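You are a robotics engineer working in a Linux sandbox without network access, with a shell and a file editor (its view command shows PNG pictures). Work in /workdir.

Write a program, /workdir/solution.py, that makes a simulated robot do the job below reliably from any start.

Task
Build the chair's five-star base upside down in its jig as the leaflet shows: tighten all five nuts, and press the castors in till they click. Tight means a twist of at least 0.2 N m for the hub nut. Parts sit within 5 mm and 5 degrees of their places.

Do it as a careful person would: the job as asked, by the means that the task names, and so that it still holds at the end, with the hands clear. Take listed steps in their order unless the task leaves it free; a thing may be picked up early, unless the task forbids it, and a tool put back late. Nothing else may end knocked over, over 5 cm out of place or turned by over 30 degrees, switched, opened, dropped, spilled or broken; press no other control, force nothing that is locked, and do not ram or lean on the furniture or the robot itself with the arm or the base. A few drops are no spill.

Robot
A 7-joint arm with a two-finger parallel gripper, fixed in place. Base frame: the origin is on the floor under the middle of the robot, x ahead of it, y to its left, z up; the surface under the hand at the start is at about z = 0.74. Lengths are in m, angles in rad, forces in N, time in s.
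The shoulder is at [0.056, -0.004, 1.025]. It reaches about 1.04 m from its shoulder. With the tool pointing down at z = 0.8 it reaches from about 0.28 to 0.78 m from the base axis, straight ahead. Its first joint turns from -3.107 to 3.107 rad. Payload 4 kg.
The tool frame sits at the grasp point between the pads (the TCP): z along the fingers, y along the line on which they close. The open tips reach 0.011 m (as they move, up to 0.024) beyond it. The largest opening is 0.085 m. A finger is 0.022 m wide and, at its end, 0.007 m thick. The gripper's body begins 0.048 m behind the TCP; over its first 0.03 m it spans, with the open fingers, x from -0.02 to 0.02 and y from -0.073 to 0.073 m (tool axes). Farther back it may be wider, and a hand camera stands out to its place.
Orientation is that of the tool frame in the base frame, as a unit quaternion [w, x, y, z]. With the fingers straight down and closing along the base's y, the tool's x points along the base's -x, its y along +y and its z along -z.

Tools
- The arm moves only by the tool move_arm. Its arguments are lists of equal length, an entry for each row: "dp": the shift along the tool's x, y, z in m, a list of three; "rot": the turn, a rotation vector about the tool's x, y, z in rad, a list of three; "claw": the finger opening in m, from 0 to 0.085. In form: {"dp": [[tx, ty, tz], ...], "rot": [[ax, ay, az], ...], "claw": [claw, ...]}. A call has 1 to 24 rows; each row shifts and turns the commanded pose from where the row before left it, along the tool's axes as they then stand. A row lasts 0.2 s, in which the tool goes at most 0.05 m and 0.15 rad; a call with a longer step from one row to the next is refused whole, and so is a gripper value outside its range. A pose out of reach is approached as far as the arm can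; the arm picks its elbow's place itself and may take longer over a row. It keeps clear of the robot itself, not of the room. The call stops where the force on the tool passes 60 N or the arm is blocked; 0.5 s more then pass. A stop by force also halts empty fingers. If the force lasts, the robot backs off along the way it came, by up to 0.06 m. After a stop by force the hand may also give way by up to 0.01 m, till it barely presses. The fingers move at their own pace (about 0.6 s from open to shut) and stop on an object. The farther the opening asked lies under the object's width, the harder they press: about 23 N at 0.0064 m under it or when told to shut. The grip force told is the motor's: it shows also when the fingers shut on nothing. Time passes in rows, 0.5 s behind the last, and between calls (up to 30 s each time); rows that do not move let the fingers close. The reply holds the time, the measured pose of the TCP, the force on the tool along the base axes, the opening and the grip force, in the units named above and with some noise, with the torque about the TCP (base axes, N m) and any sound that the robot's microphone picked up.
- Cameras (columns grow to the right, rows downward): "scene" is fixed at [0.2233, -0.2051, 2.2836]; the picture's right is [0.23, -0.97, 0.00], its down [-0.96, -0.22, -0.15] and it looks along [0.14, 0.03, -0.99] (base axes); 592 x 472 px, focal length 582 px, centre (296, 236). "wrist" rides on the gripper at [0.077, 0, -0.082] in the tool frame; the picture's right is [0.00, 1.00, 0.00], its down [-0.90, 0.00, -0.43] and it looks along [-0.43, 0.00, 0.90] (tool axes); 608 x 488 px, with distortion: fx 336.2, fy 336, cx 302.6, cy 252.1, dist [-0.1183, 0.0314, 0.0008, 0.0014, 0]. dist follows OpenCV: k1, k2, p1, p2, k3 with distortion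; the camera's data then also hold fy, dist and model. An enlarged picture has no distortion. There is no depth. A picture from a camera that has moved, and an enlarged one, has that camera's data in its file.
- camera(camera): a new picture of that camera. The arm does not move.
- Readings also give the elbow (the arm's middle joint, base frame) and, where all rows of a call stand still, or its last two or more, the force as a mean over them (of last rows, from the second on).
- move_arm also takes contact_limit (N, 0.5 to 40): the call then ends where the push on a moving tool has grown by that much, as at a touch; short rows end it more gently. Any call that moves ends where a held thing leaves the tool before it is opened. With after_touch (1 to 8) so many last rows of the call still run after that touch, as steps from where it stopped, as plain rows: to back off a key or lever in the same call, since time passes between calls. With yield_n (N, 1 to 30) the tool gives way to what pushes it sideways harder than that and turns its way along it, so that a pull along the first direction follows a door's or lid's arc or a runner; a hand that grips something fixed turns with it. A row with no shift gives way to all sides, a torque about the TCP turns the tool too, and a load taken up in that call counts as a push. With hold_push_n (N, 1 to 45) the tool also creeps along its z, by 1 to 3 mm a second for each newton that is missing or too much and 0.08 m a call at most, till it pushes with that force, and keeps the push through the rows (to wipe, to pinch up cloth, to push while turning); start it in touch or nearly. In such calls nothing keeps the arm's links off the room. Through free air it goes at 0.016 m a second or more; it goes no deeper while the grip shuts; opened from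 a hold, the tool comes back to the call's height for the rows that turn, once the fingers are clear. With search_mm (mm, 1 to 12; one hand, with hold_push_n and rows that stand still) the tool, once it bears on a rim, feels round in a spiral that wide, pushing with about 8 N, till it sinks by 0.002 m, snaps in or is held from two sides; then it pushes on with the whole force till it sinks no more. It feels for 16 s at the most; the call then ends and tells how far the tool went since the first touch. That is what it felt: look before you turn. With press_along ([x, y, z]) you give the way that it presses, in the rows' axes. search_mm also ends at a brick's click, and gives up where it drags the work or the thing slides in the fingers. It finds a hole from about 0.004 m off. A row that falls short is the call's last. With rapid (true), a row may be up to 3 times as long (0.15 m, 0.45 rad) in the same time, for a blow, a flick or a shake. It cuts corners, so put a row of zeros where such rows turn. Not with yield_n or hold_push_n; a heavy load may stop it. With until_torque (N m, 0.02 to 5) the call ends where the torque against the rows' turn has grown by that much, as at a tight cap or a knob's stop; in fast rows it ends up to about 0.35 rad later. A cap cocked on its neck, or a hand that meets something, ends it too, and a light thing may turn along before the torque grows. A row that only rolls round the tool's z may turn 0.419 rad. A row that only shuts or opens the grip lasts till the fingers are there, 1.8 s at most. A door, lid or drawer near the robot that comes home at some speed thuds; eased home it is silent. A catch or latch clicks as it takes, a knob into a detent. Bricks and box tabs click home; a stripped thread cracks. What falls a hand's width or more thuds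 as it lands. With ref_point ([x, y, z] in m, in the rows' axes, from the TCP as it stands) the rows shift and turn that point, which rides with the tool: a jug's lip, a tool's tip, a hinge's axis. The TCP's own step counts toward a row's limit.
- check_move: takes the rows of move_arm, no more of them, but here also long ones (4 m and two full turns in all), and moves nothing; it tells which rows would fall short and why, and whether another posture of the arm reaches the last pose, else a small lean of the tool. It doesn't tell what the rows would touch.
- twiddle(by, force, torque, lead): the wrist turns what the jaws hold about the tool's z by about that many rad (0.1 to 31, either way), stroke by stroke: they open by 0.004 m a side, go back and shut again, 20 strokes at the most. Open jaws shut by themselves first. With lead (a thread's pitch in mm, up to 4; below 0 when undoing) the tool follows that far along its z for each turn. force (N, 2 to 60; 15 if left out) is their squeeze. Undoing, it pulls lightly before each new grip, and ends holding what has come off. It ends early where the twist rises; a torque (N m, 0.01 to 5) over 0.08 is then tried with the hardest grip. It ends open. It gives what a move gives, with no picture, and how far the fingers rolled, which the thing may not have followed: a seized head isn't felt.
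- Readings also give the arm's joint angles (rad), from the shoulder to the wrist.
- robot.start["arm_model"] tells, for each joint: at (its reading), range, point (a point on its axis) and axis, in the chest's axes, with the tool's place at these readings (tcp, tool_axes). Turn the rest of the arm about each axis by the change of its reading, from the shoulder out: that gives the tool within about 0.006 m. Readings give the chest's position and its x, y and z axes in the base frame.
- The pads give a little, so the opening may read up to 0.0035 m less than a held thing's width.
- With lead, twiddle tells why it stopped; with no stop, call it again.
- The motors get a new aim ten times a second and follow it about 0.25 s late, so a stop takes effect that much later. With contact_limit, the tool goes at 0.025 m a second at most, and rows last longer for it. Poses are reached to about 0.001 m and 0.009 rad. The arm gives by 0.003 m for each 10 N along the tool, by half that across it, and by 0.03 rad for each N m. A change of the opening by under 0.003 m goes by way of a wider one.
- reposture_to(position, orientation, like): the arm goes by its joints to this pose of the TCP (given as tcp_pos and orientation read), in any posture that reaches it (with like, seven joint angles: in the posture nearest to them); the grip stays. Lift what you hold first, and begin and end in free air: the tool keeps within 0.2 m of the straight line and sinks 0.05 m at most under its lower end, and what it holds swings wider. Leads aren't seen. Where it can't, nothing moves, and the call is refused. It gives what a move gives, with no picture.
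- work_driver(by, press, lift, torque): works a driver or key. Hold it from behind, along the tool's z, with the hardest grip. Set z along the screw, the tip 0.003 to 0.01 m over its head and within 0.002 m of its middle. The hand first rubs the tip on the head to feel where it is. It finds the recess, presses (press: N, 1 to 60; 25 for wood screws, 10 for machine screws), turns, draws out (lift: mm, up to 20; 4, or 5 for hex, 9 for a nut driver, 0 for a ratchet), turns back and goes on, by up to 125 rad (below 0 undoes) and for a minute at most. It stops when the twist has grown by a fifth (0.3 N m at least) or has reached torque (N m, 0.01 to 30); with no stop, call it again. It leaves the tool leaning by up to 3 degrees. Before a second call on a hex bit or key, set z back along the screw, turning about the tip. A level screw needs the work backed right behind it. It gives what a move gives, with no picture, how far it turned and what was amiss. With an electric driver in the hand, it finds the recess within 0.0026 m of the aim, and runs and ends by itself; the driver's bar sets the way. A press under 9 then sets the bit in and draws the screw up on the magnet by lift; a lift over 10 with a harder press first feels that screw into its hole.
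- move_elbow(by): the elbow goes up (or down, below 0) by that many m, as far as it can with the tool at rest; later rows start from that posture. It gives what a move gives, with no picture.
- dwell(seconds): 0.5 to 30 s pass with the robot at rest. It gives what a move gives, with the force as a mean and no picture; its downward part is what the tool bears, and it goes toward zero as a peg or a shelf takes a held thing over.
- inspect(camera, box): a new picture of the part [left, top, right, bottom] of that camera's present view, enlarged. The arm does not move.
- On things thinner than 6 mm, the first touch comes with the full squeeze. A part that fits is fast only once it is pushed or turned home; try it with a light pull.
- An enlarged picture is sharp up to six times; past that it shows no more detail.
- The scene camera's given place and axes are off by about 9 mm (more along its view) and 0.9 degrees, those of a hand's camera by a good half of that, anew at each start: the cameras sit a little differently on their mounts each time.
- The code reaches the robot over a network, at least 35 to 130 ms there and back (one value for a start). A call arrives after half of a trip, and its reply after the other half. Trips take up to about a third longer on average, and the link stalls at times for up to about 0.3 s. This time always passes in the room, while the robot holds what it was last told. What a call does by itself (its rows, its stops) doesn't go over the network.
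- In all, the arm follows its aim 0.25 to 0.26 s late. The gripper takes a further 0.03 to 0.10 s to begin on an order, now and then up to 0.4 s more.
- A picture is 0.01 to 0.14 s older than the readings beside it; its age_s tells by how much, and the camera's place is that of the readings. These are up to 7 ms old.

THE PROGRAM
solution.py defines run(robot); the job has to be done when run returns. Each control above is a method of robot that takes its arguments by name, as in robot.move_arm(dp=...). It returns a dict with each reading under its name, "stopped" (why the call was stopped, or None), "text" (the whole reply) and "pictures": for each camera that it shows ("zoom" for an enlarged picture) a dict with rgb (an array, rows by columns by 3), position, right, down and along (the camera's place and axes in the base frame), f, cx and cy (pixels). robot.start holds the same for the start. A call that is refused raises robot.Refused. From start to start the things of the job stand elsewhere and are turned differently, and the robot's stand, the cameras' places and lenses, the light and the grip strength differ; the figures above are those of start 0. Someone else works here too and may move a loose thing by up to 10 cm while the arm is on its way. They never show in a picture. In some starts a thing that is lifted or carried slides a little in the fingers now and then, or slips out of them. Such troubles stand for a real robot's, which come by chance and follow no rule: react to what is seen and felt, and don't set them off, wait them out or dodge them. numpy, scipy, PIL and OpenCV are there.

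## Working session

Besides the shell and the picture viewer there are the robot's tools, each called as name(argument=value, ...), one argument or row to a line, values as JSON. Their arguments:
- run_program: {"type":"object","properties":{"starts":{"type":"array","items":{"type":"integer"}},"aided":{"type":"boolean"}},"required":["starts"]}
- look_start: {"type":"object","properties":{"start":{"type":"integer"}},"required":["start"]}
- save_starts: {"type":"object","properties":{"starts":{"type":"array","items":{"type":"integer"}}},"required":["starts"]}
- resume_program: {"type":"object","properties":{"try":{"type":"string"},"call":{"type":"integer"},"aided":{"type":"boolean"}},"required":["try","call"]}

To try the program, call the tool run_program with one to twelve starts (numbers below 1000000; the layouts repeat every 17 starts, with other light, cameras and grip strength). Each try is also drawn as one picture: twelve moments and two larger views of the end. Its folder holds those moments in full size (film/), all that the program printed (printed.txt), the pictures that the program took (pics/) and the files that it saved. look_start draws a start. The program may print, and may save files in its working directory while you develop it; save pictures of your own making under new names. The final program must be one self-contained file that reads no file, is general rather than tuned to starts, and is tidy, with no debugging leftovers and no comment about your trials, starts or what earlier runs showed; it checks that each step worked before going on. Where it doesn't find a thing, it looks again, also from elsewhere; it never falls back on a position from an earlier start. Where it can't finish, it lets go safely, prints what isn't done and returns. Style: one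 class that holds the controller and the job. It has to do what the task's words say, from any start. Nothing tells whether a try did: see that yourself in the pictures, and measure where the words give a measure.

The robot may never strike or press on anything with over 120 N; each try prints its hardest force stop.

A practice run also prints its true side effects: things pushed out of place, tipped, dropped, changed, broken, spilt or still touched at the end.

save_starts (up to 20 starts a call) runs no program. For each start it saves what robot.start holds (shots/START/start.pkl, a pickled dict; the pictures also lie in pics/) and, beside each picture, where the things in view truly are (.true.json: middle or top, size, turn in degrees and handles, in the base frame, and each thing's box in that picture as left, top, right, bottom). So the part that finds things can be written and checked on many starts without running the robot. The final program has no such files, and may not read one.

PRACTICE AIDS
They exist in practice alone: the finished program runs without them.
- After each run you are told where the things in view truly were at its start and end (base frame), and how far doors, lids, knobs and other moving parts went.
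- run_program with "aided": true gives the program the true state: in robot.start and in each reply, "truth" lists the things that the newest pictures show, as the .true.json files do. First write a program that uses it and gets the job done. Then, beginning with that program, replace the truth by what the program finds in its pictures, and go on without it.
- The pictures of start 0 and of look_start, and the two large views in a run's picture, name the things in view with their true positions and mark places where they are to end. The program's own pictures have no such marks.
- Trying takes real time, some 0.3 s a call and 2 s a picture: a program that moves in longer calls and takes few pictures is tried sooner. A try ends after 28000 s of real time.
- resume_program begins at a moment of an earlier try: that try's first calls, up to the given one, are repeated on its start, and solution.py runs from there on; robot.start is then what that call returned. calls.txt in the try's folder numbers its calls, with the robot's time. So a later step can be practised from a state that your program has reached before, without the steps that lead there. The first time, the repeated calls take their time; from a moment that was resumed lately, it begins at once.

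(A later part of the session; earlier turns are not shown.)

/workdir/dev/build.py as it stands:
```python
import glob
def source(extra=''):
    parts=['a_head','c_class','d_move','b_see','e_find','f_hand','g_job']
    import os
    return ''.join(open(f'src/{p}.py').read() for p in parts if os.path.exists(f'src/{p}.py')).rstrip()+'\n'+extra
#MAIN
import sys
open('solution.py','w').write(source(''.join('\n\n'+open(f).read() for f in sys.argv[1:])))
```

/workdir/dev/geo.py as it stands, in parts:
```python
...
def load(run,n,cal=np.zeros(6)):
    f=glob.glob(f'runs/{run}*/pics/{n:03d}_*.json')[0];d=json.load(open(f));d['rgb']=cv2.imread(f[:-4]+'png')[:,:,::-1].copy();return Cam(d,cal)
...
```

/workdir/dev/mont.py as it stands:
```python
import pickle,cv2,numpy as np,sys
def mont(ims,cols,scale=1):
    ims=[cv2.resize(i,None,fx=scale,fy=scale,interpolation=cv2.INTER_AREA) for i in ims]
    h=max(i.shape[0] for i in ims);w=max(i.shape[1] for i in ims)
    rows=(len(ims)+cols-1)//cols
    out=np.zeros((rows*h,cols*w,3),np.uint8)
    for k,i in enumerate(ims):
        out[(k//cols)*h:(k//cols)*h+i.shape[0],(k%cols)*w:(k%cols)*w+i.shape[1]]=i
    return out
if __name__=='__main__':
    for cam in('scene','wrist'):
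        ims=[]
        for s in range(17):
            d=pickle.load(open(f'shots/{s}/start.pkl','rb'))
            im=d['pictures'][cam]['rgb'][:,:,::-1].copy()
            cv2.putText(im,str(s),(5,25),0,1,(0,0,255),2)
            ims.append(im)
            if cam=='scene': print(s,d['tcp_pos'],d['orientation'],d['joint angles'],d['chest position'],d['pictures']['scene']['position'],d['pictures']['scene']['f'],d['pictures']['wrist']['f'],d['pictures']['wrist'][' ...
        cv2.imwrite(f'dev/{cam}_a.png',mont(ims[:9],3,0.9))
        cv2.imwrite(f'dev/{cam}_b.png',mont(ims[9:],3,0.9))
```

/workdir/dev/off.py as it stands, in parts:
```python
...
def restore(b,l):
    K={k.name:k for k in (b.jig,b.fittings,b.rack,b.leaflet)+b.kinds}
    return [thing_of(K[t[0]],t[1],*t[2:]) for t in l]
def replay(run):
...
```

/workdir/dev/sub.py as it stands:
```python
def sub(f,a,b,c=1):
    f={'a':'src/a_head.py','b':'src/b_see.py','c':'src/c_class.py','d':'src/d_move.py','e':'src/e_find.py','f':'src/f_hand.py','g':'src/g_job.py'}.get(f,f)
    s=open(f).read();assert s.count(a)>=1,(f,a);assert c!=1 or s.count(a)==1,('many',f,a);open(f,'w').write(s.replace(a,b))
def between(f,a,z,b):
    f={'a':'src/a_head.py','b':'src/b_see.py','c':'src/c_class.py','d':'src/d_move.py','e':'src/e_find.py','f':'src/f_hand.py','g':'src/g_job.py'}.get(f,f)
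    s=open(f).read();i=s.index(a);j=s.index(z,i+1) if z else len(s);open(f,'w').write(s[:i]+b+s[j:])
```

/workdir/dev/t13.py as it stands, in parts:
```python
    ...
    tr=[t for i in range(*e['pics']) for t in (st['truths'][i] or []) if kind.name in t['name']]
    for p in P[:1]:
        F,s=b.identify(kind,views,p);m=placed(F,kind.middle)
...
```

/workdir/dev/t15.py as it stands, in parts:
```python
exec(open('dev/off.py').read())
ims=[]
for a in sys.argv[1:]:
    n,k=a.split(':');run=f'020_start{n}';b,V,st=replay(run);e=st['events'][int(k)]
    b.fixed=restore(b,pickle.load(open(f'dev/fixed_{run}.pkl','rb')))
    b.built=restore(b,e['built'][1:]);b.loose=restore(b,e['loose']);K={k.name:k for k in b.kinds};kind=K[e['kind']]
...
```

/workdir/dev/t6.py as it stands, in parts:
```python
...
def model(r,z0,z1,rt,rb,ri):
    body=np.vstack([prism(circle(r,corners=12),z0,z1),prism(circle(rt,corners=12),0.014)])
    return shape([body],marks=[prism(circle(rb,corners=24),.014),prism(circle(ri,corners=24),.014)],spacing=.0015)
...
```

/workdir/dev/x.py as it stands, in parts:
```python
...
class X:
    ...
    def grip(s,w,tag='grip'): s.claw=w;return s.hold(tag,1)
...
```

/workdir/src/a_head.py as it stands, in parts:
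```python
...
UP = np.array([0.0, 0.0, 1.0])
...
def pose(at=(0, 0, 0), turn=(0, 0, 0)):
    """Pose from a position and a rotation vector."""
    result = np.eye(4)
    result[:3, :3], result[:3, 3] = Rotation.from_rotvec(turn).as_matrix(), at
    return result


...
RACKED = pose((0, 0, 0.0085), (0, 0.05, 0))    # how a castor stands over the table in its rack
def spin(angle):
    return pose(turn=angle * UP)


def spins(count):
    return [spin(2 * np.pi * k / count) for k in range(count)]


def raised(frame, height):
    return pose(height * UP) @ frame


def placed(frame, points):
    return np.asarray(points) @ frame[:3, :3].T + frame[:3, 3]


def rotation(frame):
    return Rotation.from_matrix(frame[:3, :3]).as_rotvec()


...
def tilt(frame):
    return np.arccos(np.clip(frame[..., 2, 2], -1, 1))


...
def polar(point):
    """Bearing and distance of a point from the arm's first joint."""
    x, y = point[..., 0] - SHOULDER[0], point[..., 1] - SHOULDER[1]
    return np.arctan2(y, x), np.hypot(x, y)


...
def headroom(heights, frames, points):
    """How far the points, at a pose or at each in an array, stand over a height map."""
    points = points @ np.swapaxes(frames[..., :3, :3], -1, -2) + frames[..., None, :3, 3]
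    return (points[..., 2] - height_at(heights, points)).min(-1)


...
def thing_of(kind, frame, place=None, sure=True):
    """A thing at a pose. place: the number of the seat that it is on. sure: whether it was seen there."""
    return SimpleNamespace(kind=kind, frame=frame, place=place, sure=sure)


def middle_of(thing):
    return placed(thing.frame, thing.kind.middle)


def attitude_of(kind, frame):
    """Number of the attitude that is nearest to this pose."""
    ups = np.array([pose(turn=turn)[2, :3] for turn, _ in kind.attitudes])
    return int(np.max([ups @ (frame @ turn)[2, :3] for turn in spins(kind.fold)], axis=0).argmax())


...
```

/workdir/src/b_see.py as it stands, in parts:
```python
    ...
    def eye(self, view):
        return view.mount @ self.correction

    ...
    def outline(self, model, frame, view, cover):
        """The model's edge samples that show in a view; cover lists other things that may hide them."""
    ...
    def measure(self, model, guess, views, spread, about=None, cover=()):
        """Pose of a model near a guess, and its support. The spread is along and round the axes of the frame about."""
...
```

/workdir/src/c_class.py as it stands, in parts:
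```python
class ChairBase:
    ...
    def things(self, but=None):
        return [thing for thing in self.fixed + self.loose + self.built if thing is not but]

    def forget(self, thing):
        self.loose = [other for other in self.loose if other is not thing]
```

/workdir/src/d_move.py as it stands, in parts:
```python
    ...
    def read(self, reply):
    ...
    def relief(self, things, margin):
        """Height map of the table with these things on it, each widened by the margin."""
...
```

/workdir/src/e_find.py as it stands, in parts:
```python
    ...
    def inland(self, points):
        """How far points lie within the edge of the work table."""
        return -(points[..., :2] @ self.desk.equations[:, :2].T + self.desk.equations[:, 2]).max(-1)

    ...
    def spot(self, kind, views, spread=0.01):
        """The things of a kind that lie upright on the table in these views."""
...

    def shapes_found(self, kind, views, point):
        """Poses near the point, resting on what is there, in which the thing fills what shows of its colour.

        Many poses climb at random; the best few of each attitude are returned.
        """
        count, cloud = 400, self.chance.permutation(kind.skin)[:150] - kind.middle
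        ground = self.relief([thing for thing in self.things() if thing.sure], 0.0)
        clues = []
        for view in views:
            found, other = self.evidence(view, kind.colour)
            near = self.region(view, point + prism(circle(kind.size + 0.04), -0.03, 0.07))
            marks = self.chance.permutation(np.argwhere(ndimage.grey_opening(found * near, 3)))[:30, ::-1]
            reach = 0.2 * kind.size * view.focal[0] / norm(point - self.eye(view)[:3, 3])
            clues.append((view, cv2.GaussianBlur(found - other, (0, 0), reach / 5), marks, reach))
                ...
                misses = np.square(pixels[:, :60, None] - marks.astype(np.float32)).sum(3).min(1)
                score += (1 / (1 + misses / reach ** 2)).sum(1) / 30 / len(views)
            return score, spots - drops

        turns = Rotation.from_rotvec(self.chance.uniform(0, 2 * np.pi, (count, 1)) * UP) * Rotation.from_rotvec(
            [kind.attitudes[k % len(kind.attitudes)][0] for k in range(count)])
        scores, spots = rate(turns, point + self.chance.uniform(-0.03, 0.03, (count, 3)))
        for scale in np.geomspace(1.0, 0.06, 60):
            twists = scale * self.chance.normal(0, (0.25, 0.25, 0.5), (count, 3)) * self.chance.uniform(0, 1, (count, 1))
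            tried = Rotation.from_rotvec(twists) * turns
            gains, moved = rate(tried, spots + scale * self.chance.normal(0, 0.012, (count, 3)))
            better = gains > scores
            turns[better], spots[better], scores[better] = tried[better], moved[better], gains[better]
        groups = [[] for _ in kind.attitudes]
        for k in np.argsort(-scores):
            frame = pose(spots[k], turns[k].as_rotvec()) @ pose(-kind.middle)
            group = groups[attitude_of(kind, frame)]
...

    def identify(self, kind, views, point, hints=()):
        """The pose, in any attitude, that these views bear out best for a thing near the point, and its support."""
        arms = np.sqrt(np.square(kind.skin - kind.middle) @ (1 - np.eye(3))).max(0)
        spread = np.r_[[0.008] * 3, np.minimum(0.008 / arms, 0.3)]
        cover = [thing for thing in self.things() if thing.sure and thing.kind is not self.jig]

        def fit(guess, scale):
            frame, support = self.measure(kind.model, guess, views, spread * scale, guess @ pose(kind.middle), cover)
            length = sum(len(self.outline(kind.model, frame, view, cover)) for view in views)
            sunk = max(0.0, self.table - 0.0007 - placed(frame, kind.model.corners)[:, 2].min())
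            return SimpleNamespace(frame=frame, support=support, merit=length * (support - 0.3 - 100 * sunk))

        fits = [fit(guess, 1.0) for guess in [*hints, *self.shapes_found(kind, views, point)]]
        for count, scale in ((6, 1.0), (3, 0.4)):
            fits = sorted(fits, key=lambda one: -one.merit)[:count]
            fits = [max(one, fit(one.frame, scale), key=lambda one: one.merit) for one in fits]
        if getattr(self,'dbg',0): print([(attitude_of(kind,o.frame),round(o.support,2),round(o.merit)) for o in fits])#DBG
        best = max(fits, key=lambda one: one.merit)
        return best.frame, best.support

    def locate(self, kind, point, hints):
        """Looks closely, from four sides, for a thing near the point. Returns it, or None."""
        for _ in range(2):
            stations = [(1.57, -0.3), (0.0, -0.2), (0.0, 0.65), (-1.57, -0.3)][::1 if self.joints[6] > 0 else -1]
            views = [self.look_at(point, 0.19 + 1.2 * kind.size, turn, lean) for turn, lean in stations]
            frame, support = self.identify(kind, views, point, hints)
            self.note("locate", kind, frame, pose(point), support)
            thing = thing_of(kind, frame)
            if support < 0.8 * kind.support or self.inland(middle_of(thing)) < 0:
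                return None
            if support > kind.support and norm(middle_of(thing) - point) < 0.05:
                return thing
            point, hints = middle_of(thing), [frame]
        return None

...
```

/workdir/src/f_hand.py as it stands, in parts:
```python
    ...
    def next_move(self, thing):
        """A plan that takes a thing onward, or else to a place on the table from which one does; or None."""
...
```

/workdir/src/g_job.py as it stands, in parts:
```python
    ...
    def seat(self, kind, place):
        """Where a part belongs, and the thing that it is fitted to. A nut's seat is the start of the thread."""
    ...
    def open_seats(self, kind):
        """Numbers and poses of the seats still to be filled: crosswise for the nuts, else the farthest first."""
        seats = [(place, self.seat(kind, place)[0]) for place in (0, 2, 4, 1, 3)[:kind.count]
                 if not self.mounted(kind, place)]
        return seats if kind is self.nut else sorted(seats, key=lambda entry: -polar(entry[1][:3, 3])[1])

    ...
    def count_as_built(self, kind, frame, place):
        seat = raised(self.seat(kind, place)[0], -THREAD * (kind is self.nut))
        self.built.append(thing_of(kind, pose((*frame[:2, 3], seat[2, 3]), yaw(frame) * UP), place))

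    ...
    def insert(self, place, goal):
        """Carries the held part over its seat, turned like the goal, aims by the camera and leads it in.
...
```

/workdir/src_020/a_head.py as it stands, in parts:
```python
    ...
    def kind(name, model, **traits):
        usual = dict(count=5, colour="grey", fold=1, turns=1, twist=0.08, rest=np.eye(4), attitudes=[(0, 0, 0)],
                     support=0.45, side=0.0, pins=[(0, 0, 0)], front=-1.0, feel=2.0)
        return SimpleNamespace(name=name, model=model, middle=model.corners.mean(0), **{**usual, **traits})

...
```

```bash
cd /workdir && export OMP_NUM_THREADS=1 OPENBLAS_NUM_THREADS=1 && python3 - <<'E'
exec(open('dev/sub.py').read())
sub('e','''    def shapes_found(self, kind, views, point):
        """Poses near the point, resting on what is there, in which the thing fills what shows of its colour.

        Many poses climb at random; the best few of each attitude are returned.
        """
        count, cloud = 400,''','''    def shapes_found(self, kind, views, point, sway):
        """Poses near the point, resting on what is there, in which the thing fills what shows of its colour.

        Many poses climb at random, tilting in steps of the sway; the best few of each attitude are returned.
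        """
        count, cloud = 240,''')
sub('e','self.chance.normal(0, (0.25, 0.25, 0.5), (count, 3)) * self.chance.uniform(0, 1, (count, 1))','self.chance.normal(0, (sway, sway, 0.5), (count, 3)) * self.chance.random((count, 1))')
between('e','    def identify','    def locate','''    def identify(self, kind, views, point, hints=()):
        """The pose, in any attitude, that these views bear out best for a thing near the point, and its support."""
        arms = np.sqrt(np.square(kind.skin - kind.middle) @ (1 - np.eye(3))).max(0)
        anyhow = np.r_[[0.008] * 3, np.minimum(0.008 / arms, 0.3)]
        level = np.array([0.01, 0.01, 0, 0, 0, min(0.012 / kind.size, 0.3)])
        cover = [thing for thing in self.things() if thing.sure and thing.kind is not self.jig]

        def fit(guess, spread):
            about = guess @ pose(kind.middle) if spread.all() else pose(placed(guess, kind.middle))
            frame, support = self.measure(kind.model, guess, views, spread, about, cover)
            length = sum(len(self.outline(kind.model, frame, view, cover)) for view in views)
            sunk = max(0.0, self.table - 0.0007 - placed(frame, kind.model.corners)[:, 2].min())
            return SimpleNamespace(frame=frame, support=support, merit=length * (support - 0.3 - 100 * sunk))

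        fits = [fit(guess, level) for guess in self.shapes_found(kind, views, point, 0.0)]
        fits += [fit(guess, anyhow) for guess in [*hints, *self.shapes_found(kind, views, point, 0.25)]]
        for count, scale in ((6, 1.0), (3, 0.4)):
            fits = sorted(fits, key=lambda one: -one.merit)[:count]
            fits = [max(one, fit(one.frame, anyhow * scale), key=lambda one: one.merit) for one in fits]
        if getattr(self,'dbg',0): print([(attitude_of(kind,o.frame),round(float(o.support),2),round(o.merit)) for o in fits])#DBG
        best = max(fits, key=lambda one: one.merit)
        return best.frame, best.support

''')
sub('dev/t13.py','    for p in P[:1]:','    for p in P[:1]*int(os.environ.get("N",1)):')
E
export N=3; (python3 dev/t13.py dev/v1.png 2:0 2:1 2:2 4:0 4:1 5:0 > /tmp/a.txt 2>&1 &  python3 dev/t13.py dev/v2.png 5:1 5:2 6:0 6:1 7:0 8:0 > /tmp/b.txt 2>&1; wait; cat /tmp/a.txt /tmp/b.txt | sed 's/np.float..//g' | grep -v '^    ')
```

```text
2:0 leg near [0.56   0.5863 0.7897] [array([0.559, 0.553]), array([0.385, 0.688]), array([0.265, 0.376])] 0.4
[(0, 0.61, 346), (0, 0.63, 233), (4, 0.42, 89)]
[(0, 0.61, 346), (0, 0.63, 231), (4, 0.41, 87)]
[(0, 0.61, 346), (0, 0.63, 235), (2, 0.37, 67)]
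2:1 leg near [0.4232 0.5072 0.7896] [array([0.427, 0.472]), array([0.655, 0.691])] 0.3
[(0, 0.69, 421), (0, 0.69, 420), (3, 0.41, 107)]
[(0, 0.69, 422), (0, 0.69, 421), (2, 0.38, 80)]
[(0, 0.69, 420), (0, 0.69, 419), (2, 0.37, 74)]
2:2 castor near [ 0.3377 -0.0789  0.916 ] [array([ 0.313, -0.026]), array([0.244, 0.04 ]), array([ 0.247, -0.215]), array([0.247, 0.169])] 0.4
[(3, 0.66, 230), (3, 0.67, 241), (3, 0.68, 242)]
[(3, 0.66, 232), (3, 0.69, 251), (3, 0.51, 121)]
[(3, 0.66, 234), (3, 0.65, 225), (3, 0.64, 218)]
4:0 castor near [ 0.63   -0.2857  0.8976] [array([ 0.517, -0.275]), array([ 0.622, -0.572]), array([ 1.045, -0.236])] 0.4
[(0, 0.76, 327), (0, 0.76, 325), (1, 0.68, 266)]
[(0, 0.76, 325), (1, 0.68, 267), (1, 0.59, 200)]
[(0, 0.76, 325), (1, 0.68, 261), (2, 0.34, 28)]
4:1 castor near [ 0.7775 -0.1505  0.8975] [array([ 0.688, -0.263]), array([ 0.502, -0.269]), array([ 0.73, -0.56]), array([ 0.58, -0.56])] 0.4
[(1, 0.74, 264), (1, 0.74, 264), (1, 0.74, 263)]
[(1, 0.74, 263), (1, 0.74, 263), (1, 0.74, 263)]
[(1, 0.74, 263), (1, 0.74, 262), (0, 0.65, 211)]
5:0 leg near [0.5462 0.228  0.8499] [array([0.532, 0.25 ]), array([0.265, 0.226]), array([0.331, 0.472]), array([ 0.268, -0.038])] 0.4
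[(0, 0.67, 382), (0, 0.68, 322), (2, 0.4, 98)]
[(0, 0.67, 383), (0, 0.68, 327), (3, 0.45, 121)]
[(0, 0.67, 381), (0, 0.69, 331), (3, 0.46, 135)]
5:1 nut near [0.2789 0.0588 0.7765] [array([0.313, 0.052])] 0.3
[(0, 0.89, 192), (0, 0.88, 187), (2, 0.72, 172)]
[(0, 0.88, 188), (0, 0.88, 187), (0, 0.88, 187)]
[(0, 0.88, 189), (0, 0.88, 188), (2, 0.71, 171)]
5:2 castor near [ 0.4221 -0.3508  0.9276] [array([ 0.436, -0.494]), array([ 0.253, -0.383]), array([ 0.25 , -0.284]), array([ 0.25 , -0.542])] 0.4
[(0, 0.73, 216), (1, 0.52, 115), (3, 0.3, 2)]
[(0, 0.73, 216), (1, 0.51, 119), (1, 0.52, 118)]
[(0, 0.73, 217), (0, 0.73, 217), (0, 0.73, 217)]
6:0 leg near [0.6114 0.3042 0.7884] [array([0.616, 0.271]), array([0.292, 0.037]), array([0.271, 0.31 ]), array([0.349, 0.568])] 0.3
[(0, 0.78, 554), (0, 0.78, 555), (3, 0.54, 233)]
[(0, 0.78, 554), (0, 0.78, 551), (3, 0.5, 188)]
[(0, 0.78, 554), (0, 0.78, 553), (4, 0.54, 185)]
6:1 castor near [ 0.5028 -0.4079  0.8961] [array([ 0.43 , -0.392]), array([0.772, 0.001]), array([ 0.652, -0.68 ]), array([ 0.256, -0.287])] 0.4
[(0, 0.78, 333), (0, 0.78, 333), (0, 0.78, 332)]
[(0, 0.78, 332), (0, 0.78, 333), (0, 0.78, 332)]
[(0, 0.78, 332), (1, 0.67, 256), (0, 0.65, 255)]
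7:0 castor near [ 0.3507 -0.651   0.8986] [array([ 0.382, -0.683]), array([ 0.523, -0.788]), array([ 0.247, -0.293])] 0.3
[(3, 0.7, 244), (3, 0.69, 238), (3, 0.69, 238)]
[(3, 0.7, 244), (3, 0.69, 241), (3, 0.68, 236)]
[(3, 0.7, 244), (3, 0.55, 160), (2, 0.56, 155)]
8:0 hub near [ 0.7068 -0.3816  0.8532] [array([ 0.712, -0.488]), array([ 0.346, -0.758]), array([0.82 , 0.139]), array([ 0.4  , -0.164])] 0.3
[(0, 0.77, 551), (0, 0.77, 549), (0, 0.77, 548)]
[(0, 0.77, 548), (0, 0.77, 547), (0, 0.77, 546)]
[(0, 0.77, 549), (0, 0.77, 548), (0, 0.77, 545)]
```

```bash
cd /workdir && export OMP_NUM_THREADS=1 OPENBLAS_NUM_THREADS=1 && cat > dev/t16.py <<'E'
exec(open('dev/off.py').read())
def desc(p):
    if p is None: return None
    g=p.goal@inv(p.grip)
    return f"cost {p.cost:.2f} place {p.place} pinch {np.round(p.pinch,3)} tool tilt {np.pi-tilt(p.tool):.2f} -> goal att {attitude_of(p.thing.kind,p.goal)} at {placed(p.goal,p.thing.kind.middle).round(3)} tool tilt {np.pi-tilt(g):.2f} grip at {p.grip[:3,3].round(3)}"
def fall(b,kind,frame):
    turn=kind.attitudes[attitude_of(kind,frame)][0];m=placed(frame,kind.middle)
    c=[spin(a)@pose(turn=turn)@s for a in np.arange(0,6.283,.02) for s in spins(kind.fold)]
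    R=min(c,key=lambda R:norm(R[:3,:3]-frame[:3,:3]));F=pose(m)@R@pose(-kind.middle)
    return raised(F,b.table-placed(F,kind.model.corners)[:,2].min())
def sim(b,thing,verbose=True):
    kind=thing.kind
    for step in range(6):
        t=time.time();p=b.next_move(thing)
        if verbose: print('     ',kind.name,middle_of(thing).round(3),'att',attitude_of(kind,thing.frame),desc(p),f'{time.time()-t:.1f}s')
        if p is None: return None
        if p.place is None: thing.frame=fall(b,kind,p.goal)
        elif kind is b.castor and thing.place is None and norm(rotation(inv(p.goal)@b.seat(kind,p.place)[0]))>.1: thing.frame=raised(p.goal,.002);thing.place=p.place
        else:
            b.forget(thing);b.count_as_built(kind,p.goal,p.place);return step+1
    return -1
def setup(n):
    run=f'020_start{n}';b,V,st=replay(run);f=f'dev/stock_{run}.pkl'
    b.fixed=restore(b,pickle.load(open(f'dev/fixed_{run}.pkl','rb')))
    if not os.path.exists(f):
        views=V[:5];b.loose+=[thing_of(b.castor,x.frame@RACKED) for x in b.spot(b.racked,views)]
        for kind in b.kinds[:-1]: b.loose+=b.spot(kind,views)
        b.loose.sort(key=lambda thing: -polar(middle_of(thing))[1]);pickle.dump([(x.kind.name,x.frame) for x in b.loose],open(f,'wb'))
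    b.loose=restore(b,pickle.load(open(f,'rb')));return b
#MAIN
for n in sys.argv[1:]:
    b=setup(n);print(n)
    for kind in b.kinds:
        for thing in [t for t in b.loose if t.kind is kind]: sim(b,thing)
E
(python3 dev/t16.py 1 4 > /tmp/a.txt 2>&1 &  python3 dev/t16.py 2 6 > /tmp/b.txt 2>&1; wait; cat /tmp/a.txt /tmp/b.txt )
```

```text
1
      hub [ 0.72  -0.508  0.77 ] att 0 cost 0.07 place 0 pinch [0.    0.    0.032] tool tilt 0.48 -> goal att 0 at [ 0.574 -0.15   0.782] tool tilt 0.48 grip at [-0.015  0.     0.036] 0.3s
      leg [0.735 0.243 0.759] att 0 cost 0.11 place 3 pinch [0.078 0.    0.016] tool tilt 0.13 -> goal att 0 at [ 0.574 -0.275  0.779] tool tilt 0.06 grip at [0.077 0.    0.036] 0.2s
      leg [0.613 0.27  0.759] att 0 cost 0.31 place 4 pinch [0.078 0.    0.016] tool tilt 0.00 -> goal att 0 at [ 0.693 -0.189  0.779] tool tilt 0.00 grip at [0.083 0.    0.028] 0.5s
      leg [0.52  0.272 0.759] att 0 cost 0.02 place 2 pinch [0.078 0.    0.016] tool tilt 0.12 -> goal att 0 at [ 0.455 -0.188  0.779] tool tilt 0.12 grip at [0.076 0.    0.037] 0.2s
      leg [0.448 0.336 0.759] att 0 cost 0.22 place 0 pinch [0.078 0.    0.016] tool tilt 0.36 -> goal att 0 at [ 0.648 -0.049  0.779] tool tilt 0.36 grip at [0.067 0.    0.062] 0.3s
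      leg [0.352 0.34  0.759] att 0 cost 0.02 place 1 pinch [0.078 0.    0.016] tool tilt 0.00 -> goal att 0 at [ 0.501 -0.049  0.779] tool tilt 0.00 grip at [0.078 0.    0.028] 0.3s
      clamp plate [ 0.49  -0.633  0.751] att 0 cost 0.02 place 0 pinch [0.    0.    0.016] tool tilt 0.24 -> goal att 0 at [ 0.574 -0.15   0.803] tool tilt 0.24 grip at [-0.004 -0.     0.028] 0.5s
      nut [0.393 0.162 0.747] att 0 cost 0.00 place 0 pinch [0.    0.    0.009] tool tilt 0.00 -> goal att 0 at [ 0.554 -0.087  0.812] tool tilt 0.00 grip at [ 0.    -0.     0.027] 0.3s
      nut [0.412 0.03  0.747] att 0 cost 0.00 place 2 pinch [0.    0.    0.009] tool tilt 0.00 -> goal att 0 at [ 0.554 -0.213  0.812] tool tilt 0.00 grip at [0.    0.    0.027] 0.4s
      nut [0.295 0.25  0.747] att 0 cost 0.00 place 4 pinch [0.    0.    0.009] tool tilt 0.00 -> goal att 0 at [ 0.628 -0.111  0.812] tool tilt 0.00 grip at [0.    0.    0.027] 0.2s
      nut [ 0.383 -0.025  0.747] att 0 cost 0.00 place 1 pinch [0.    0.    0.009] tool tilt 0.00 -> goal att 0 at [ 0.508 -0.15   0.812] tool tilt 0.00 grip at [0.    0.    0.027] 0.2s
      nut [0.292 0.018 0.747] att 0 cost 0.00 place 3 pinch [0.    0.    0.009] tool tilt 0.06 -> goal att 0 at [ 0.628 -0.189  0.812] tool tilt 0.06 grip at [ 0.001 -0.     0.027] 0.3s
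      castor [ 0.329 -0.685  0.792] att 0 cost 0.19 place 4 pinch [0.019 0.    0.063] tool tilt 0.36 -> goal att 0 at [ 0.77  -0.281  0.821] tool tilt 0.41 grip at [0.043 0.    0.06 ] 0.2s
      castor [ 0.329 -0.606  0.792] att 0 cost 0.10 place 0 pinch [0.019 0.    0.063] tool tilt 0.18 -> goal att 0 at [ 0.759 -0.005  0.821] tool tilt 0.23 grip at [ 0.033 -0.     0.067] 0.2s
      castor [ 0.329 -0.523  0.792] att 0 cost 0.10 place 3 pinch [0.019 0.    0.063] tool tilt 0.18 -> goal att 0 at [ 0.511 -0.376  0.821] tool tilt 0.23 grip at [ 0.033 -0.     0.067] 0.2s
      castor [ 0.329 -0.445  0.792] att 0 cost 0.18 place 1 pinch [0.019 0.    0.063] tool tilt 0.18 -> goal att 0 at [0.493 0.07  0.821] tool tilt 0.23 grip at [0.033 0.    0.072] 0.2s
      castor [ 0.329 -0.367  0.792] att 0 cost 0.02 place 2 pinch [0.019 0.    0.063] tool tilt 0.18 -> goal att 0 at [ 0.34  -0.159  0.821] tool tilt 0.23 grip at [ 0.033 -0.     0.062] 0.2s
4
      hub [ 0.819 -0.321  0.77 ] att 0 cost 0.06 place 0 pinch [0.    0.    0.032] tool tilt 0.42 -> goal att 0 at [0.575 0.051 0.782] tool tilt 0.42 grip at [-0.013 -0.     0.037] 0.3s
      leg [0.707 0.536 0.759] att 0 cost 0.36 place 1 pinch [0.078 0.    0.016] tool tilt 0.49 -> goal att 0 at [0.574 0.176 0.779] tool tilt 0.48 grip at [ 0.077 -0.    -0.002] 0.3s
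      leg [0.614 0.483 0.759] att 0 cost 0.11 place 0 pinch [0.078 0.    0.016] tool tilt 0.11 -> goal att 0 at [0.693 0.091 0.779] tool tilt 0.00 grip at [0.078 0.    0.031] 0.3s
      leg [0.55  0.48  0.759] att 0 cost 0.04 place 2 pinch [0.078 0.    0.016] tool tilt 0.12 -> goal att 0 at [0.456 0.089 0.779] tool tilt 0.12 grip at [0.076 0.    0.037] 0.2s
      leg [0.39  0.551 0.759] att 0 cost 0.02 place 4 pinch [0.078 0.    0.016] tool tilt 0.00 -> goal att 0 at [ 0.649 -0.05   0.779] tool tilt 0.00 grip at [0.078 0.    0.028] 0.3s
      leg [0.467 0.485 0.759] att 0 cost 0.02 place 3 pinch [0.078 0.    0.016] tool tilt 0.00 -> goal att 0 at [ 0.502 -0.051  0.779] tool tilt 0.00 grip at [0.078 0.    0.028] 0.3s
      clamp plate [ 0.535 -0.404  0.751] att 0 cost 0.00 place 0 pinch [0.    0.    0.016] tool tilt 0.00 -> goal att 0 at [0.575 0.051 0.803] tool tilt 0.00 grip at [ 0.    -0.     0.029] 0.2s
      nut [0.362 0.4   0.747] att 0 cost 0.00 place 0 pinch [0.    0.    0.009] tool tilt 0.00 -> goal att 0 at [0.628 0.012 0.812] tool tilt 0.00 grip at [0.    0.    0.027] 0.2s
      nut [0.378 0.283 0.747] att 0 cost 0.00 place 2 pinch [0.    0.    0.009] tool tilt 0.00 -> goal att 0 at [0.554 0.114 0.812] tool tilt 0.00 grip at [ 0.    -0.     0.027] 0.2s
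      nut [0.272 0.336 0.747] att 0 cost 0.00 place 4 pinch [0.    0.    0.009] tool tilt 0.00 -> goal att 0 at [ 0.555 -0.012  0.812] tool tilt 0.00 grip at [0.    0.    0.027] 0.2s
      nut [0.359 0.194 0.747] att 0 cost 0.00 place 1 pinch [0.    0.    0.009] tool tilt 0.00 -> goal att 0 at [0.628 0.09  0.812] tool tilt 0.00 grip at [-0.    -0.     0.027] 0.2s
      nut [0.307 0.231 0.747] att 0 cost 0.00 place 3 pinch [0.    0.    0.009] tool tilt 0.00 -> goal att 0 at [0.509 0.051 0.812] tool tilt 0.00 grip at [ 0.    -0.     0.027] 0.3s
      castor [ 0.33  -0.485  0.792] att 0 cost 0.10 place 0 pinch [0.019 0.    0.063] tool tilt 0.18 -> goal att 0 at [0.77  0.182 0.821] tool tilt 0.23 grip at [0.033 0.    0.067] 0.2s
      castor [ 0.329 -0.406  0.792] att 0 cost 0.10 place 4 pinch [0.019 0.    0.063] tool tilt 0.18 -> goal att 0 at [ 0.76  -0.094  0.821] tool tilt 0.23 grip at [0.033 0.    0.067] 0.2s
      castor [ 0.329 -0.323  0.792] att 0 cost 0.10 place 1 pinch [0.019 0.    0.063] tool tilt 0.18 -> goal att 0 at [0.51  0.277 0.821] tool tilt 0.23 grip at [ 0.033 -0.     0.067] 0.2s
      castor [ 0.329 -0.245  0.792] att 0 cost 0.10 place 3 pinch [0.019 0.    0.063] tool tilt 0.18 -> goal att 0 at [ 0.494 -0.17   0.821] tool tilt 0.23 grip at [0.033 0.    0.067] 0.2s
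      castor [ 0.329 -0.166  0.792] att 0 cost 0.03 place 2 pinch [0.019 0.    0.063] tool tilt 0.18 -> goal att 0 at [0.34  0.059 0.821] tool tilt 0.23 grip at [ 0.033 -0.     0.062] 0.2s
2
      hub [ 0.73  -0.335  0.77 ] att 0 cost 0.01 place 0 pinch [0.    0.    0.032] tool tilt 0.18 -> goal att 0 at [0.575 0.05  0.782] tool tilt 0.18 grip at [-0.006  0.     0.039] 0.2s
      leg [0.735 0.389 0.76 ] att 0 cost 0.23 place 0 pinch [0.078 0.    0.016] tool tilt 0.21 -> goal att 0 at [0.711 0.149 0.78 ] tool tilt 0.18 grip at [ 0.08  -0.     0.017] 0.2s
      leg [0.511 0.524 0.76 ] att 0 cost 0.02 place 4 pinch [0.078 0.    0.016] tool tilt 0.00 -> goal att 0 at [ 0.711 -0.048  0.78 ] tool tilt 0.00 grip at [0.078 0.    0.028] 0.2s
      leg [0.606 0.395 0.76 ] att 0 cost 0.02 place 1 pinch [0.078 0.    0.016] tool tilt 0.00 -> goal att 0 at [0.524 0.21  0.78 ] tool tilt 0.00 grip at [0.078 0.    0.028] 0.2s
      leg [0.425 0.507 0.76 ] att 0 cost 0.02 place 3 pinch [0.078 0.    0.016] tool tilt 0.00 -> goal att 0 at [ 0.524 -0.109  0.78 ] tool tilt 0.00 grip at [0.078 0.    0.028] 0.2s
      leg [0.37 0.53 0.76] att 0 cost 0.02 place 2 pinch [0.078 0.    0.016] tool tilt 0.00 -> goal att 0 at [0.408 0.05  0.78 ] tool tilt 0.00 grip at [0.078 0.    0.028] 0.2s
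      clamp plate [ 0.493 -0.384  0.752] att 0 cost 0.00 place 0 pinch [0.    0.    0.016] tool tilt 0.00 -> goal att 0 at [0.575 0.05  0.804] tool tilt 0.00 grip at [ 0.    -0.     0.029] 0.3s
      nut [0.308 0.412 0.748] att 0 cost 0.00 place 0 pinch [0.    0.    0.009] tool tilt 0.00 -> goal att 0 at [0.629 0.089 0.812] tool tilt 0.00 grip at [ 0.    -0.     0.027] 0.3s
      nut [0.341 0.351 0.748] att 0 cost 0.00 place 2 pinch [0.    0.    0.009] tool tilt 0.00 -> goal att 0 at [0.509 0.05  0.812] tool tilt 0.00 grip at [0.    0.    0.027] 0.2s
      nut [0.301 0.287 0.748] att 0 cost 0.00 place 4 pinch [0.    0.    0.009] tool tilt 0.00 -> goal att 0 at [0.629 0.012 0.812] tool tilt 0.00 grip at [ 0.    -0.     0.027] 0.3s
      nut [0.409 0.114 0.748] att 0 cost 0.00 place 1 pinch [0.    0.    0.009] tool tilt 0.00 -> goal att 0 at [0.555 0.113 0.812] tool tilt 0.00 grip at [0.    0.    0.027] 0.3s
      nut [0.311 0.136 0.748] att 0 cost 0.00 place 3 pinch [0.    0.    0.009] tool tilt 0.00 -> goal att 0 at [ 0.555 -0.012  0.812] tool tilt 0.00 grip at [ 0.    -0.     0.027] 0.2s
      castor [ 0.336 -0.485  0.792] att 0 cost 0.10 place 0 pinch [0.019 0.    0.063] tool tilt 0.30 -> goal att 0 at [0.808 0.219 0.821] tool tilt 0.35 grip at [0.039 0.    0.062] 0.2s
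      castor [ 0.33  -0.407  0.792] att 0 cost 0.11 place 4 pinch [0.019 0.    0.063] tool tilt 0.24 -> goal att 0 at [ 0.808 -0.118  0.821] tool tilt 0.29 grip at [ 0.036 -0.     0.065] 0.2s
      castor [ 0.33  -0.323  0.792] att 0 cost 0.10 place 1 pinch [0.019 0.    0.063] tool tilt 0.18 -> goal att 0 at [0.487 0.323 0.821] tool tilt 0.23 grip at [0.033 0.    0.067] 0.2s
      castor [ 0.33  -0.245  0.792] att 0 cost 0.10 place 3 pinch [0.019 0.    0.063] tool tilt 0.18 -> goal att 0 at [ 0.487 -0.223  0.821] tool tilt 0.23 grip at [0.033 0.    0.067] 0.2s
      castor [ 0.331 -0.166  0.792] att 0 cost 0.03 place 2 pinch [0.019 0.    0.063] tool tilt 0.18 -> goal att 0 at [0.288 0.05  0.821] tool tilt 0.23 grip at [0.033 0.    0.062] 0.2s
6
      hub [ 0.787 -0.449  0.77 ] att 0 cost 0.09 place 0 pinch [0.    0.    0.032] tool tilt 0.54 -> goal att 0 at [ 0.575 -0.051  0.782] tool tilt 0.54 grip at [-0.016  0.     0.035] 0.3s
      leg [0.806 0.376 0.759] att 0 cost 0.26 place 3 pinch [0.078 0.    0.016] tool tilt 0.49 -> goal att 0 at [ 0.574 -0.176  0.779] tool tilt 0.48 grip at [ 0.077  0.    -0.002] 0.3s
      leg [0.611 0.303 0.759] att 0 cost 0.02 place 4 pinch [0.078 0.    0.016] tool tilt 0.06 -> goal att 0 at [ 0.693 -0.09   0.779] tool tilt 0.06 grip at [ 0.077 -0.     0.033] 0.3s
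      leg [0.53  0.391 0.759] att 0 cost 0.02 place 2 pinch [0.078 0.    0.016] tool tilt 0.12 -> goal att 0 at [ 0.456 -0.088  0.779] tool tilt 0.12 grip at [0.076 0.    0.037] 0.2s
      leg [0.445 0.371 0.759] att 0 cost 0.02 place 0 pinch [0.078 0.    0.016] tool tilt 0.06 -> goal att 0 at [0.649 0.05  0.779] tool tilt 0.06 grip at [0.077 0.    0.033] 0.3s
      leg [0.36  0.402 0.759] att 0 cost 0.02 place 1 pinch [0.078 0.    0.016] tool tilt 0.06 -> goal att 0 at [0.502 0.051 0.779] tool tilt 0.06 grip at [0.077 0.    0.033] 0.4s
      clamp plate [ 0.526 -0.483  0.751] att 0 cost 0.00 place 0 pinch [0.    0.    0.016] tool tilt 0.00 -> goal att 0 at [ 0.575 -0.051  0.803] tool tilt 0.00 grip at [-0.     0.     0.029] 0.3s
      nut [0.345 0.24  0.747] att 0 cost 0.00 place 0 pinch [0.    0.    0.009] tool tilt 0.00 -> goal att 0 at [0.555 0.012 0.811] tool tilt 0.00 grip at [ 0.    -0.     0.027] 0.3s
      nut [0.372 0.141 0.747] att 0 cost 0.00 place 2 pinch [0.    0.    0.009] tool tilt 0.00 -> goal att 0 at [ 0.554 -0.113  0.811] tool tilt 0.00 grip at [-0.     0.     0.027] 0.3s
      nut [0.294 0.197 0.747] att 0 cost 0.00 place 4 pinch [0.    0.    0.009] tool tilt 0.00 -> goal att 0 at [ 0.628 -0.012  0.811] tool tilt 0.00 grip at [0.    0.    0.027] 0.2s
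      nut [0.356 0.07  0.747] att 0 cost 0.00 place 1 pinch [0.    0.    0.009] tool tilt 0.00 -> goal att 0 at [ 0.509 -0.051  0.811] tool tilt 0.00 grip at [0.    0.    0.027] 0.2s
      nut [0.278 0.105 0.747] att 0 cost 0.00 place 3 pinch [0.    0.    0.009] tool tilt 0.06 -> goal att 0 at [ 0.628 -0.09   0.811] tool tilt 0.06 grip at [0.001 0.    0.027] 0.2s
      castor [ 0.329 -0.586  0.791] att 0 cost 0.10 place 4 pinch [0.019 0.    0.063] tool tilt 0.18 -> goal att 0 at [ 0.77  -0.182  0.82 ] tool tilt 0.23 grip at [0.033 0.    0.067] 0.2s
      castor [ 0.329 -0.508  0.791] att 0 cost 0.10 place 0 pinch [0.019 0.    0.063] tool tilt 0.18 -> goal att 0 at [0.76  0.094 0.82 ] tool tilt 0.23 grip at [0.033 0.    0.067] 0.2s
      castor [ 0.329 -0.425  0.791] att 0 cost 0.10 place 3 pinch [0.019 0.    0.063] tool tilt 0.18 -> goal att 0 at [ 0.51  -0.277  0.82 ] tool tilt 0.23 grip at [0.033 0.    0.067] 0.2s
      castor [ 0.329 -0.346  0.791] att 0 cost 0.19 place 1 pinch [0.019 0.    0.063] tool tilt 0.18 -> goal att 0 at [0.494 0.17  0.82 ] tool tilt 0.23 grip at [ 0.033 -0.     0.072] 0.2s
      castor [ 0.33  -0.268  0.791] att 0 cost 0.03 place 2 pinch [0.019 0.    0.063] tool tilt 0.18 -> goal att 0 at [ 0.34  -0.059  0.82 ] tool tilt 0.23 grip at [0.033 0.    0.062] 0.2s
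```

```bash
cd /workdir && export OMP_NUM_THREADS=1 OPENBLAS_NUM_THREADS=1 && cat > dev/t17.py <<'E'
exec(open('dev/t16.py').read().split('#MAIN')[0])
import copy
name=sys.argv[1];N=int(sys.argv[2]);atts=[int(a) for a in sys.argv[3].split(',')];rng=np.random.default_rng(int(os.environ.get('S',0)))
B={}
for n in (1,2,6):
    b=setup(n);kind=getattr(b,name)
    for k in b.kinds:
        ts=[t for t in b.loose if t.kind is k]
        for t in ts[:2] if k is kind else ts:
            if k is kind and k.count==1: break
            p,s=b.open_seats(k)[0];b.forget(t);b.count_as_built(k,s,p)
        if k is kind: break
    B[n]=b
res=[]
for i in range(N):
    n=(1,2,6)[i%3];b=B[n];kind=getattr(b,name);built,loose=list(b.built),list(b.loose)
    old=[t for t in b.loose if t.kind is kind][0];b.forget(old);H=b.relief(b.things(),0.002);a=atts[i//3%len(atts)];seat=b.open_seats(kind)[0][1]
    while 1:
        u=rng.random();m=middle_of(old)*(1-u)+placed(seat,kind.middle)*u+rng.normal(0,.06,3)
        F=pose(m,rng.uniform(0,6.28)*UP)@pose(turn=kind.attitudes[a][0])@pose(-kind.middle);F=raised(F,b.table-placed(F,kind.model.corners)[:,2].min())
        if headroom(H,F,kind.skin)>-1e-4 and b.inland(placed(F,kind.skin)).min()>0: break
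    t=thing_of(kind,F);b.loose.insert(0,t);t0=time.time();m=middle_of(t)
    r=sim(b,t,os.environ.get('V'));res.append(r);print(n,'att',a,m[:2].round(3),'yaw',round(float(np.arctan2(F[1,2],F[0,2]) if kind is b.castor else np.arctan2(F[1,0],F[0,0])),2),'->',r,'' if r else f'stuck att {attitude_of(kind,t.frame)} at {middle_of(t).round(3)}',f'{time.time()-t0:.0f}s',flush=True)
    b.built,b.loose=built,loose
print(name,res)
E
(timeout 550 python3 dev/t17.py castor 36 0,1,2,3 > /tmp/a.txt 2>&1 &  (timeout 270 python3 dev/t17.py leg 18 0,2,3,4,0,1;timeout 270 python3 dev/t17.py nut 12 1,2) > /tmp/b.txt 2>&1; wait; cat /tmp/a.txt /tmp/b.txt )
```

```text
1 att 0 [ 0.421 -0.421] yaw -1.18 -> 1  0s
2 att 0 [ 0.417 -0.344] yaw -2.42 -> 1  0s
6 att 0 [ 0.424 -0.365] yaw -2.98 -> 1  0s
1 att 1 [ 0.505 -0.56 ] yaw -0.25 -> 2  8s
2 att 1 [0.369 0.19 ] yaw 1.44 -> 1  0s
6 att 1 [ 0.575 -0.348] yaw 3.02 -> 1  1s
1 att 2 [ 0.466 -0.546] yaw 3.03 -> 1  2s
2 att 2 [ 0.452 -0.037] yaw -1.15 -> 1  1s
6 att 2 [ 0.451 -0.405] yaw 2.84 -> 1  2s
1 att 3 [ 0.477 -0.518] yaw -2.32 -> 1  2s
2 att 3 [0.541 0.384] yaw 0.39 -> 1  2s
6 att 3 [ 0.383 -0.488] yaw -1.12 -> 1  2s
1 att 0 [ 0.394 -0.544] yaw -2.5 -> 1  0s
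2 att 0 [ 0.525 -0.282] yaw 1.03 -> 1  0s
6 att 0 [ 0.404 -0.275] yaw -3.1 -> 1  0s
1 att 1 [ 0.445 -0.504] yaw 3.1 -> 1  0s
2 att 1 [0.379 0.194] yaw -2.6 -> 2  8s
6 att 1 [ 0.505 -0.444] yaw -2.43 -> 1  0s
1 att 2 [ 0.39  -0.287] yaw 1.09 -> 1  2s
2 att 2 [0.425 0.309] yaw -2.12 -> 1  1s
6 att 2 [ 0.44  -0.452] yaw -1.99 -> 1  2s
1 att 3 [ 0.433 -0.57 ] yaw 0.93 -> 1  1s
2 att 3 [ 0.321 -0.07 ] yaw -1.5 -> 1  1s
6 att 3 [ 0.403 -0.416] yaw -0.21 -> 1  2s
1 att 0 [ 0.479 -0.467] yaw -2.58 -> 1  0s
2 att 0 [0.438 0.229] yaw 2.15 -> 1  0s
6 att 0 [ 0.403 -0.437] yaw -1.58 -> 1  0s
1 att 1 [ 0.391 -0.505] yaw 0.12 -> 1  0s
2 att 1 [0.385 0.124] yaw 2.59 -> 1  0s
6 att 1 [ 0.421 -0.402] yaw -0.47 -> 1  0s
1 att 2 [ 0.379 -0.518] yaw -1.54 -> 2  2s
2 att 2 [ 0.315 -0.092] yaw -0.48 -> 2  4s
6 att 2 [ 0.402 -0.278] yaw 2.11 -> 2  5s
1 att 3 [ 0.423 -0.518] yaw 3.01 -> 1  1s
2 att 3 [0.404 0.133] yaw -1.53 -> 1  2s
6 att 3 [ 0.513 -0.384] yaw -0.79 -> 1  2s
castor [1, 1, 1, 2, 1, 1, 1, 1, 1, 1, 1, 1, 1, 1, 1, 1, 2, 1, 1, 1, 1, 1, 1, 1, 1, 1, 1, 1, 1, 1, 2, 2, 2, 1, 1, 1]
1 att 0 [0.602 0.216] yaw -2.42 -> 1  0s
2 att 0 [0.542 0.33 ] yaw 2.25 -> 1  0s
6 att 0 [0.442 0.133] yaw 1.67 -> 1  0s
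1 att 2 [0.591 0.119] yaw 1.63 -> 2  2s
2 att 2 [0.631 0.306] yaw -0.57 -> 2  3s
6 att 2 [0.637 0.226] yaw 2.16 -> 2  3s
1 att 3 [0.704 0.227] yaw 1.03 -> 2  3s
2 att 3 [0.521 0.352] yaw -3.1 -> 3  22s
6 att 3 [0.635 0.364] yaw -0.04 -> 2  2s
1 att 4 [0.661 0.099] yaw 0.71 -> 3  22s
2 att 4 [0.652 0.334] yaw -1.46 -> 2  3s
6 att 4 [0.603 0.21 ] yaw -0.64 -> 2  4s
1 att 0 [0.577 0.187] yaw -1.58 -> 1  0s
2 att 0 [0.615 0.398] yaw 1.02 -> 1  0s
6 att 0 [0.574 0.361] yaw 2.32 -> 1  0s
1 att 1 [ 0.473 -0.24 ] yaw -3.11 -> 1  1s
2 att 1 [0.461 0.128] yaw 1.2 -> 1  1s
6 att 1 [0.55  0.303] yaw 1.85 -> 1  0s
leg [1, 1, 1, 2, 2, 2, 2, 3, 2, 3, 2, 2, 1, 1, 1, 1, 1, 1]
1 att 1 [0.321 0.154] yaw 2.65 -> 1  0s
2 att 1 [0.392 0.239] yaw -2.42 -> 1  1s
6 att 1 [0.378 0.031] yaw -2.2 -> 1  1s
1 att 2 [0.359 0.106] yaw 2.25 -> -1  46s
2 att 2 [0.579 0.21 ] yaw 2.46 -> -1  43s
6 att 2 [0.37  0.195] yaw 0.33 -> -1  49s
1 att 1 [0.359 0.177] yaw 1.88 -> 1  0s
2 att 1 [0.616 0.181] yaw 0.66 -> 1  1s
6 att 1 [0.463 0.024] yaw -1.7 -> 1  1s
1 att 2 [ 0.705 -0.174] yaw -0.12 -> -1  47s
2 att 2 [0.374 0.185] yaw 1.67 -> -1  45s
```

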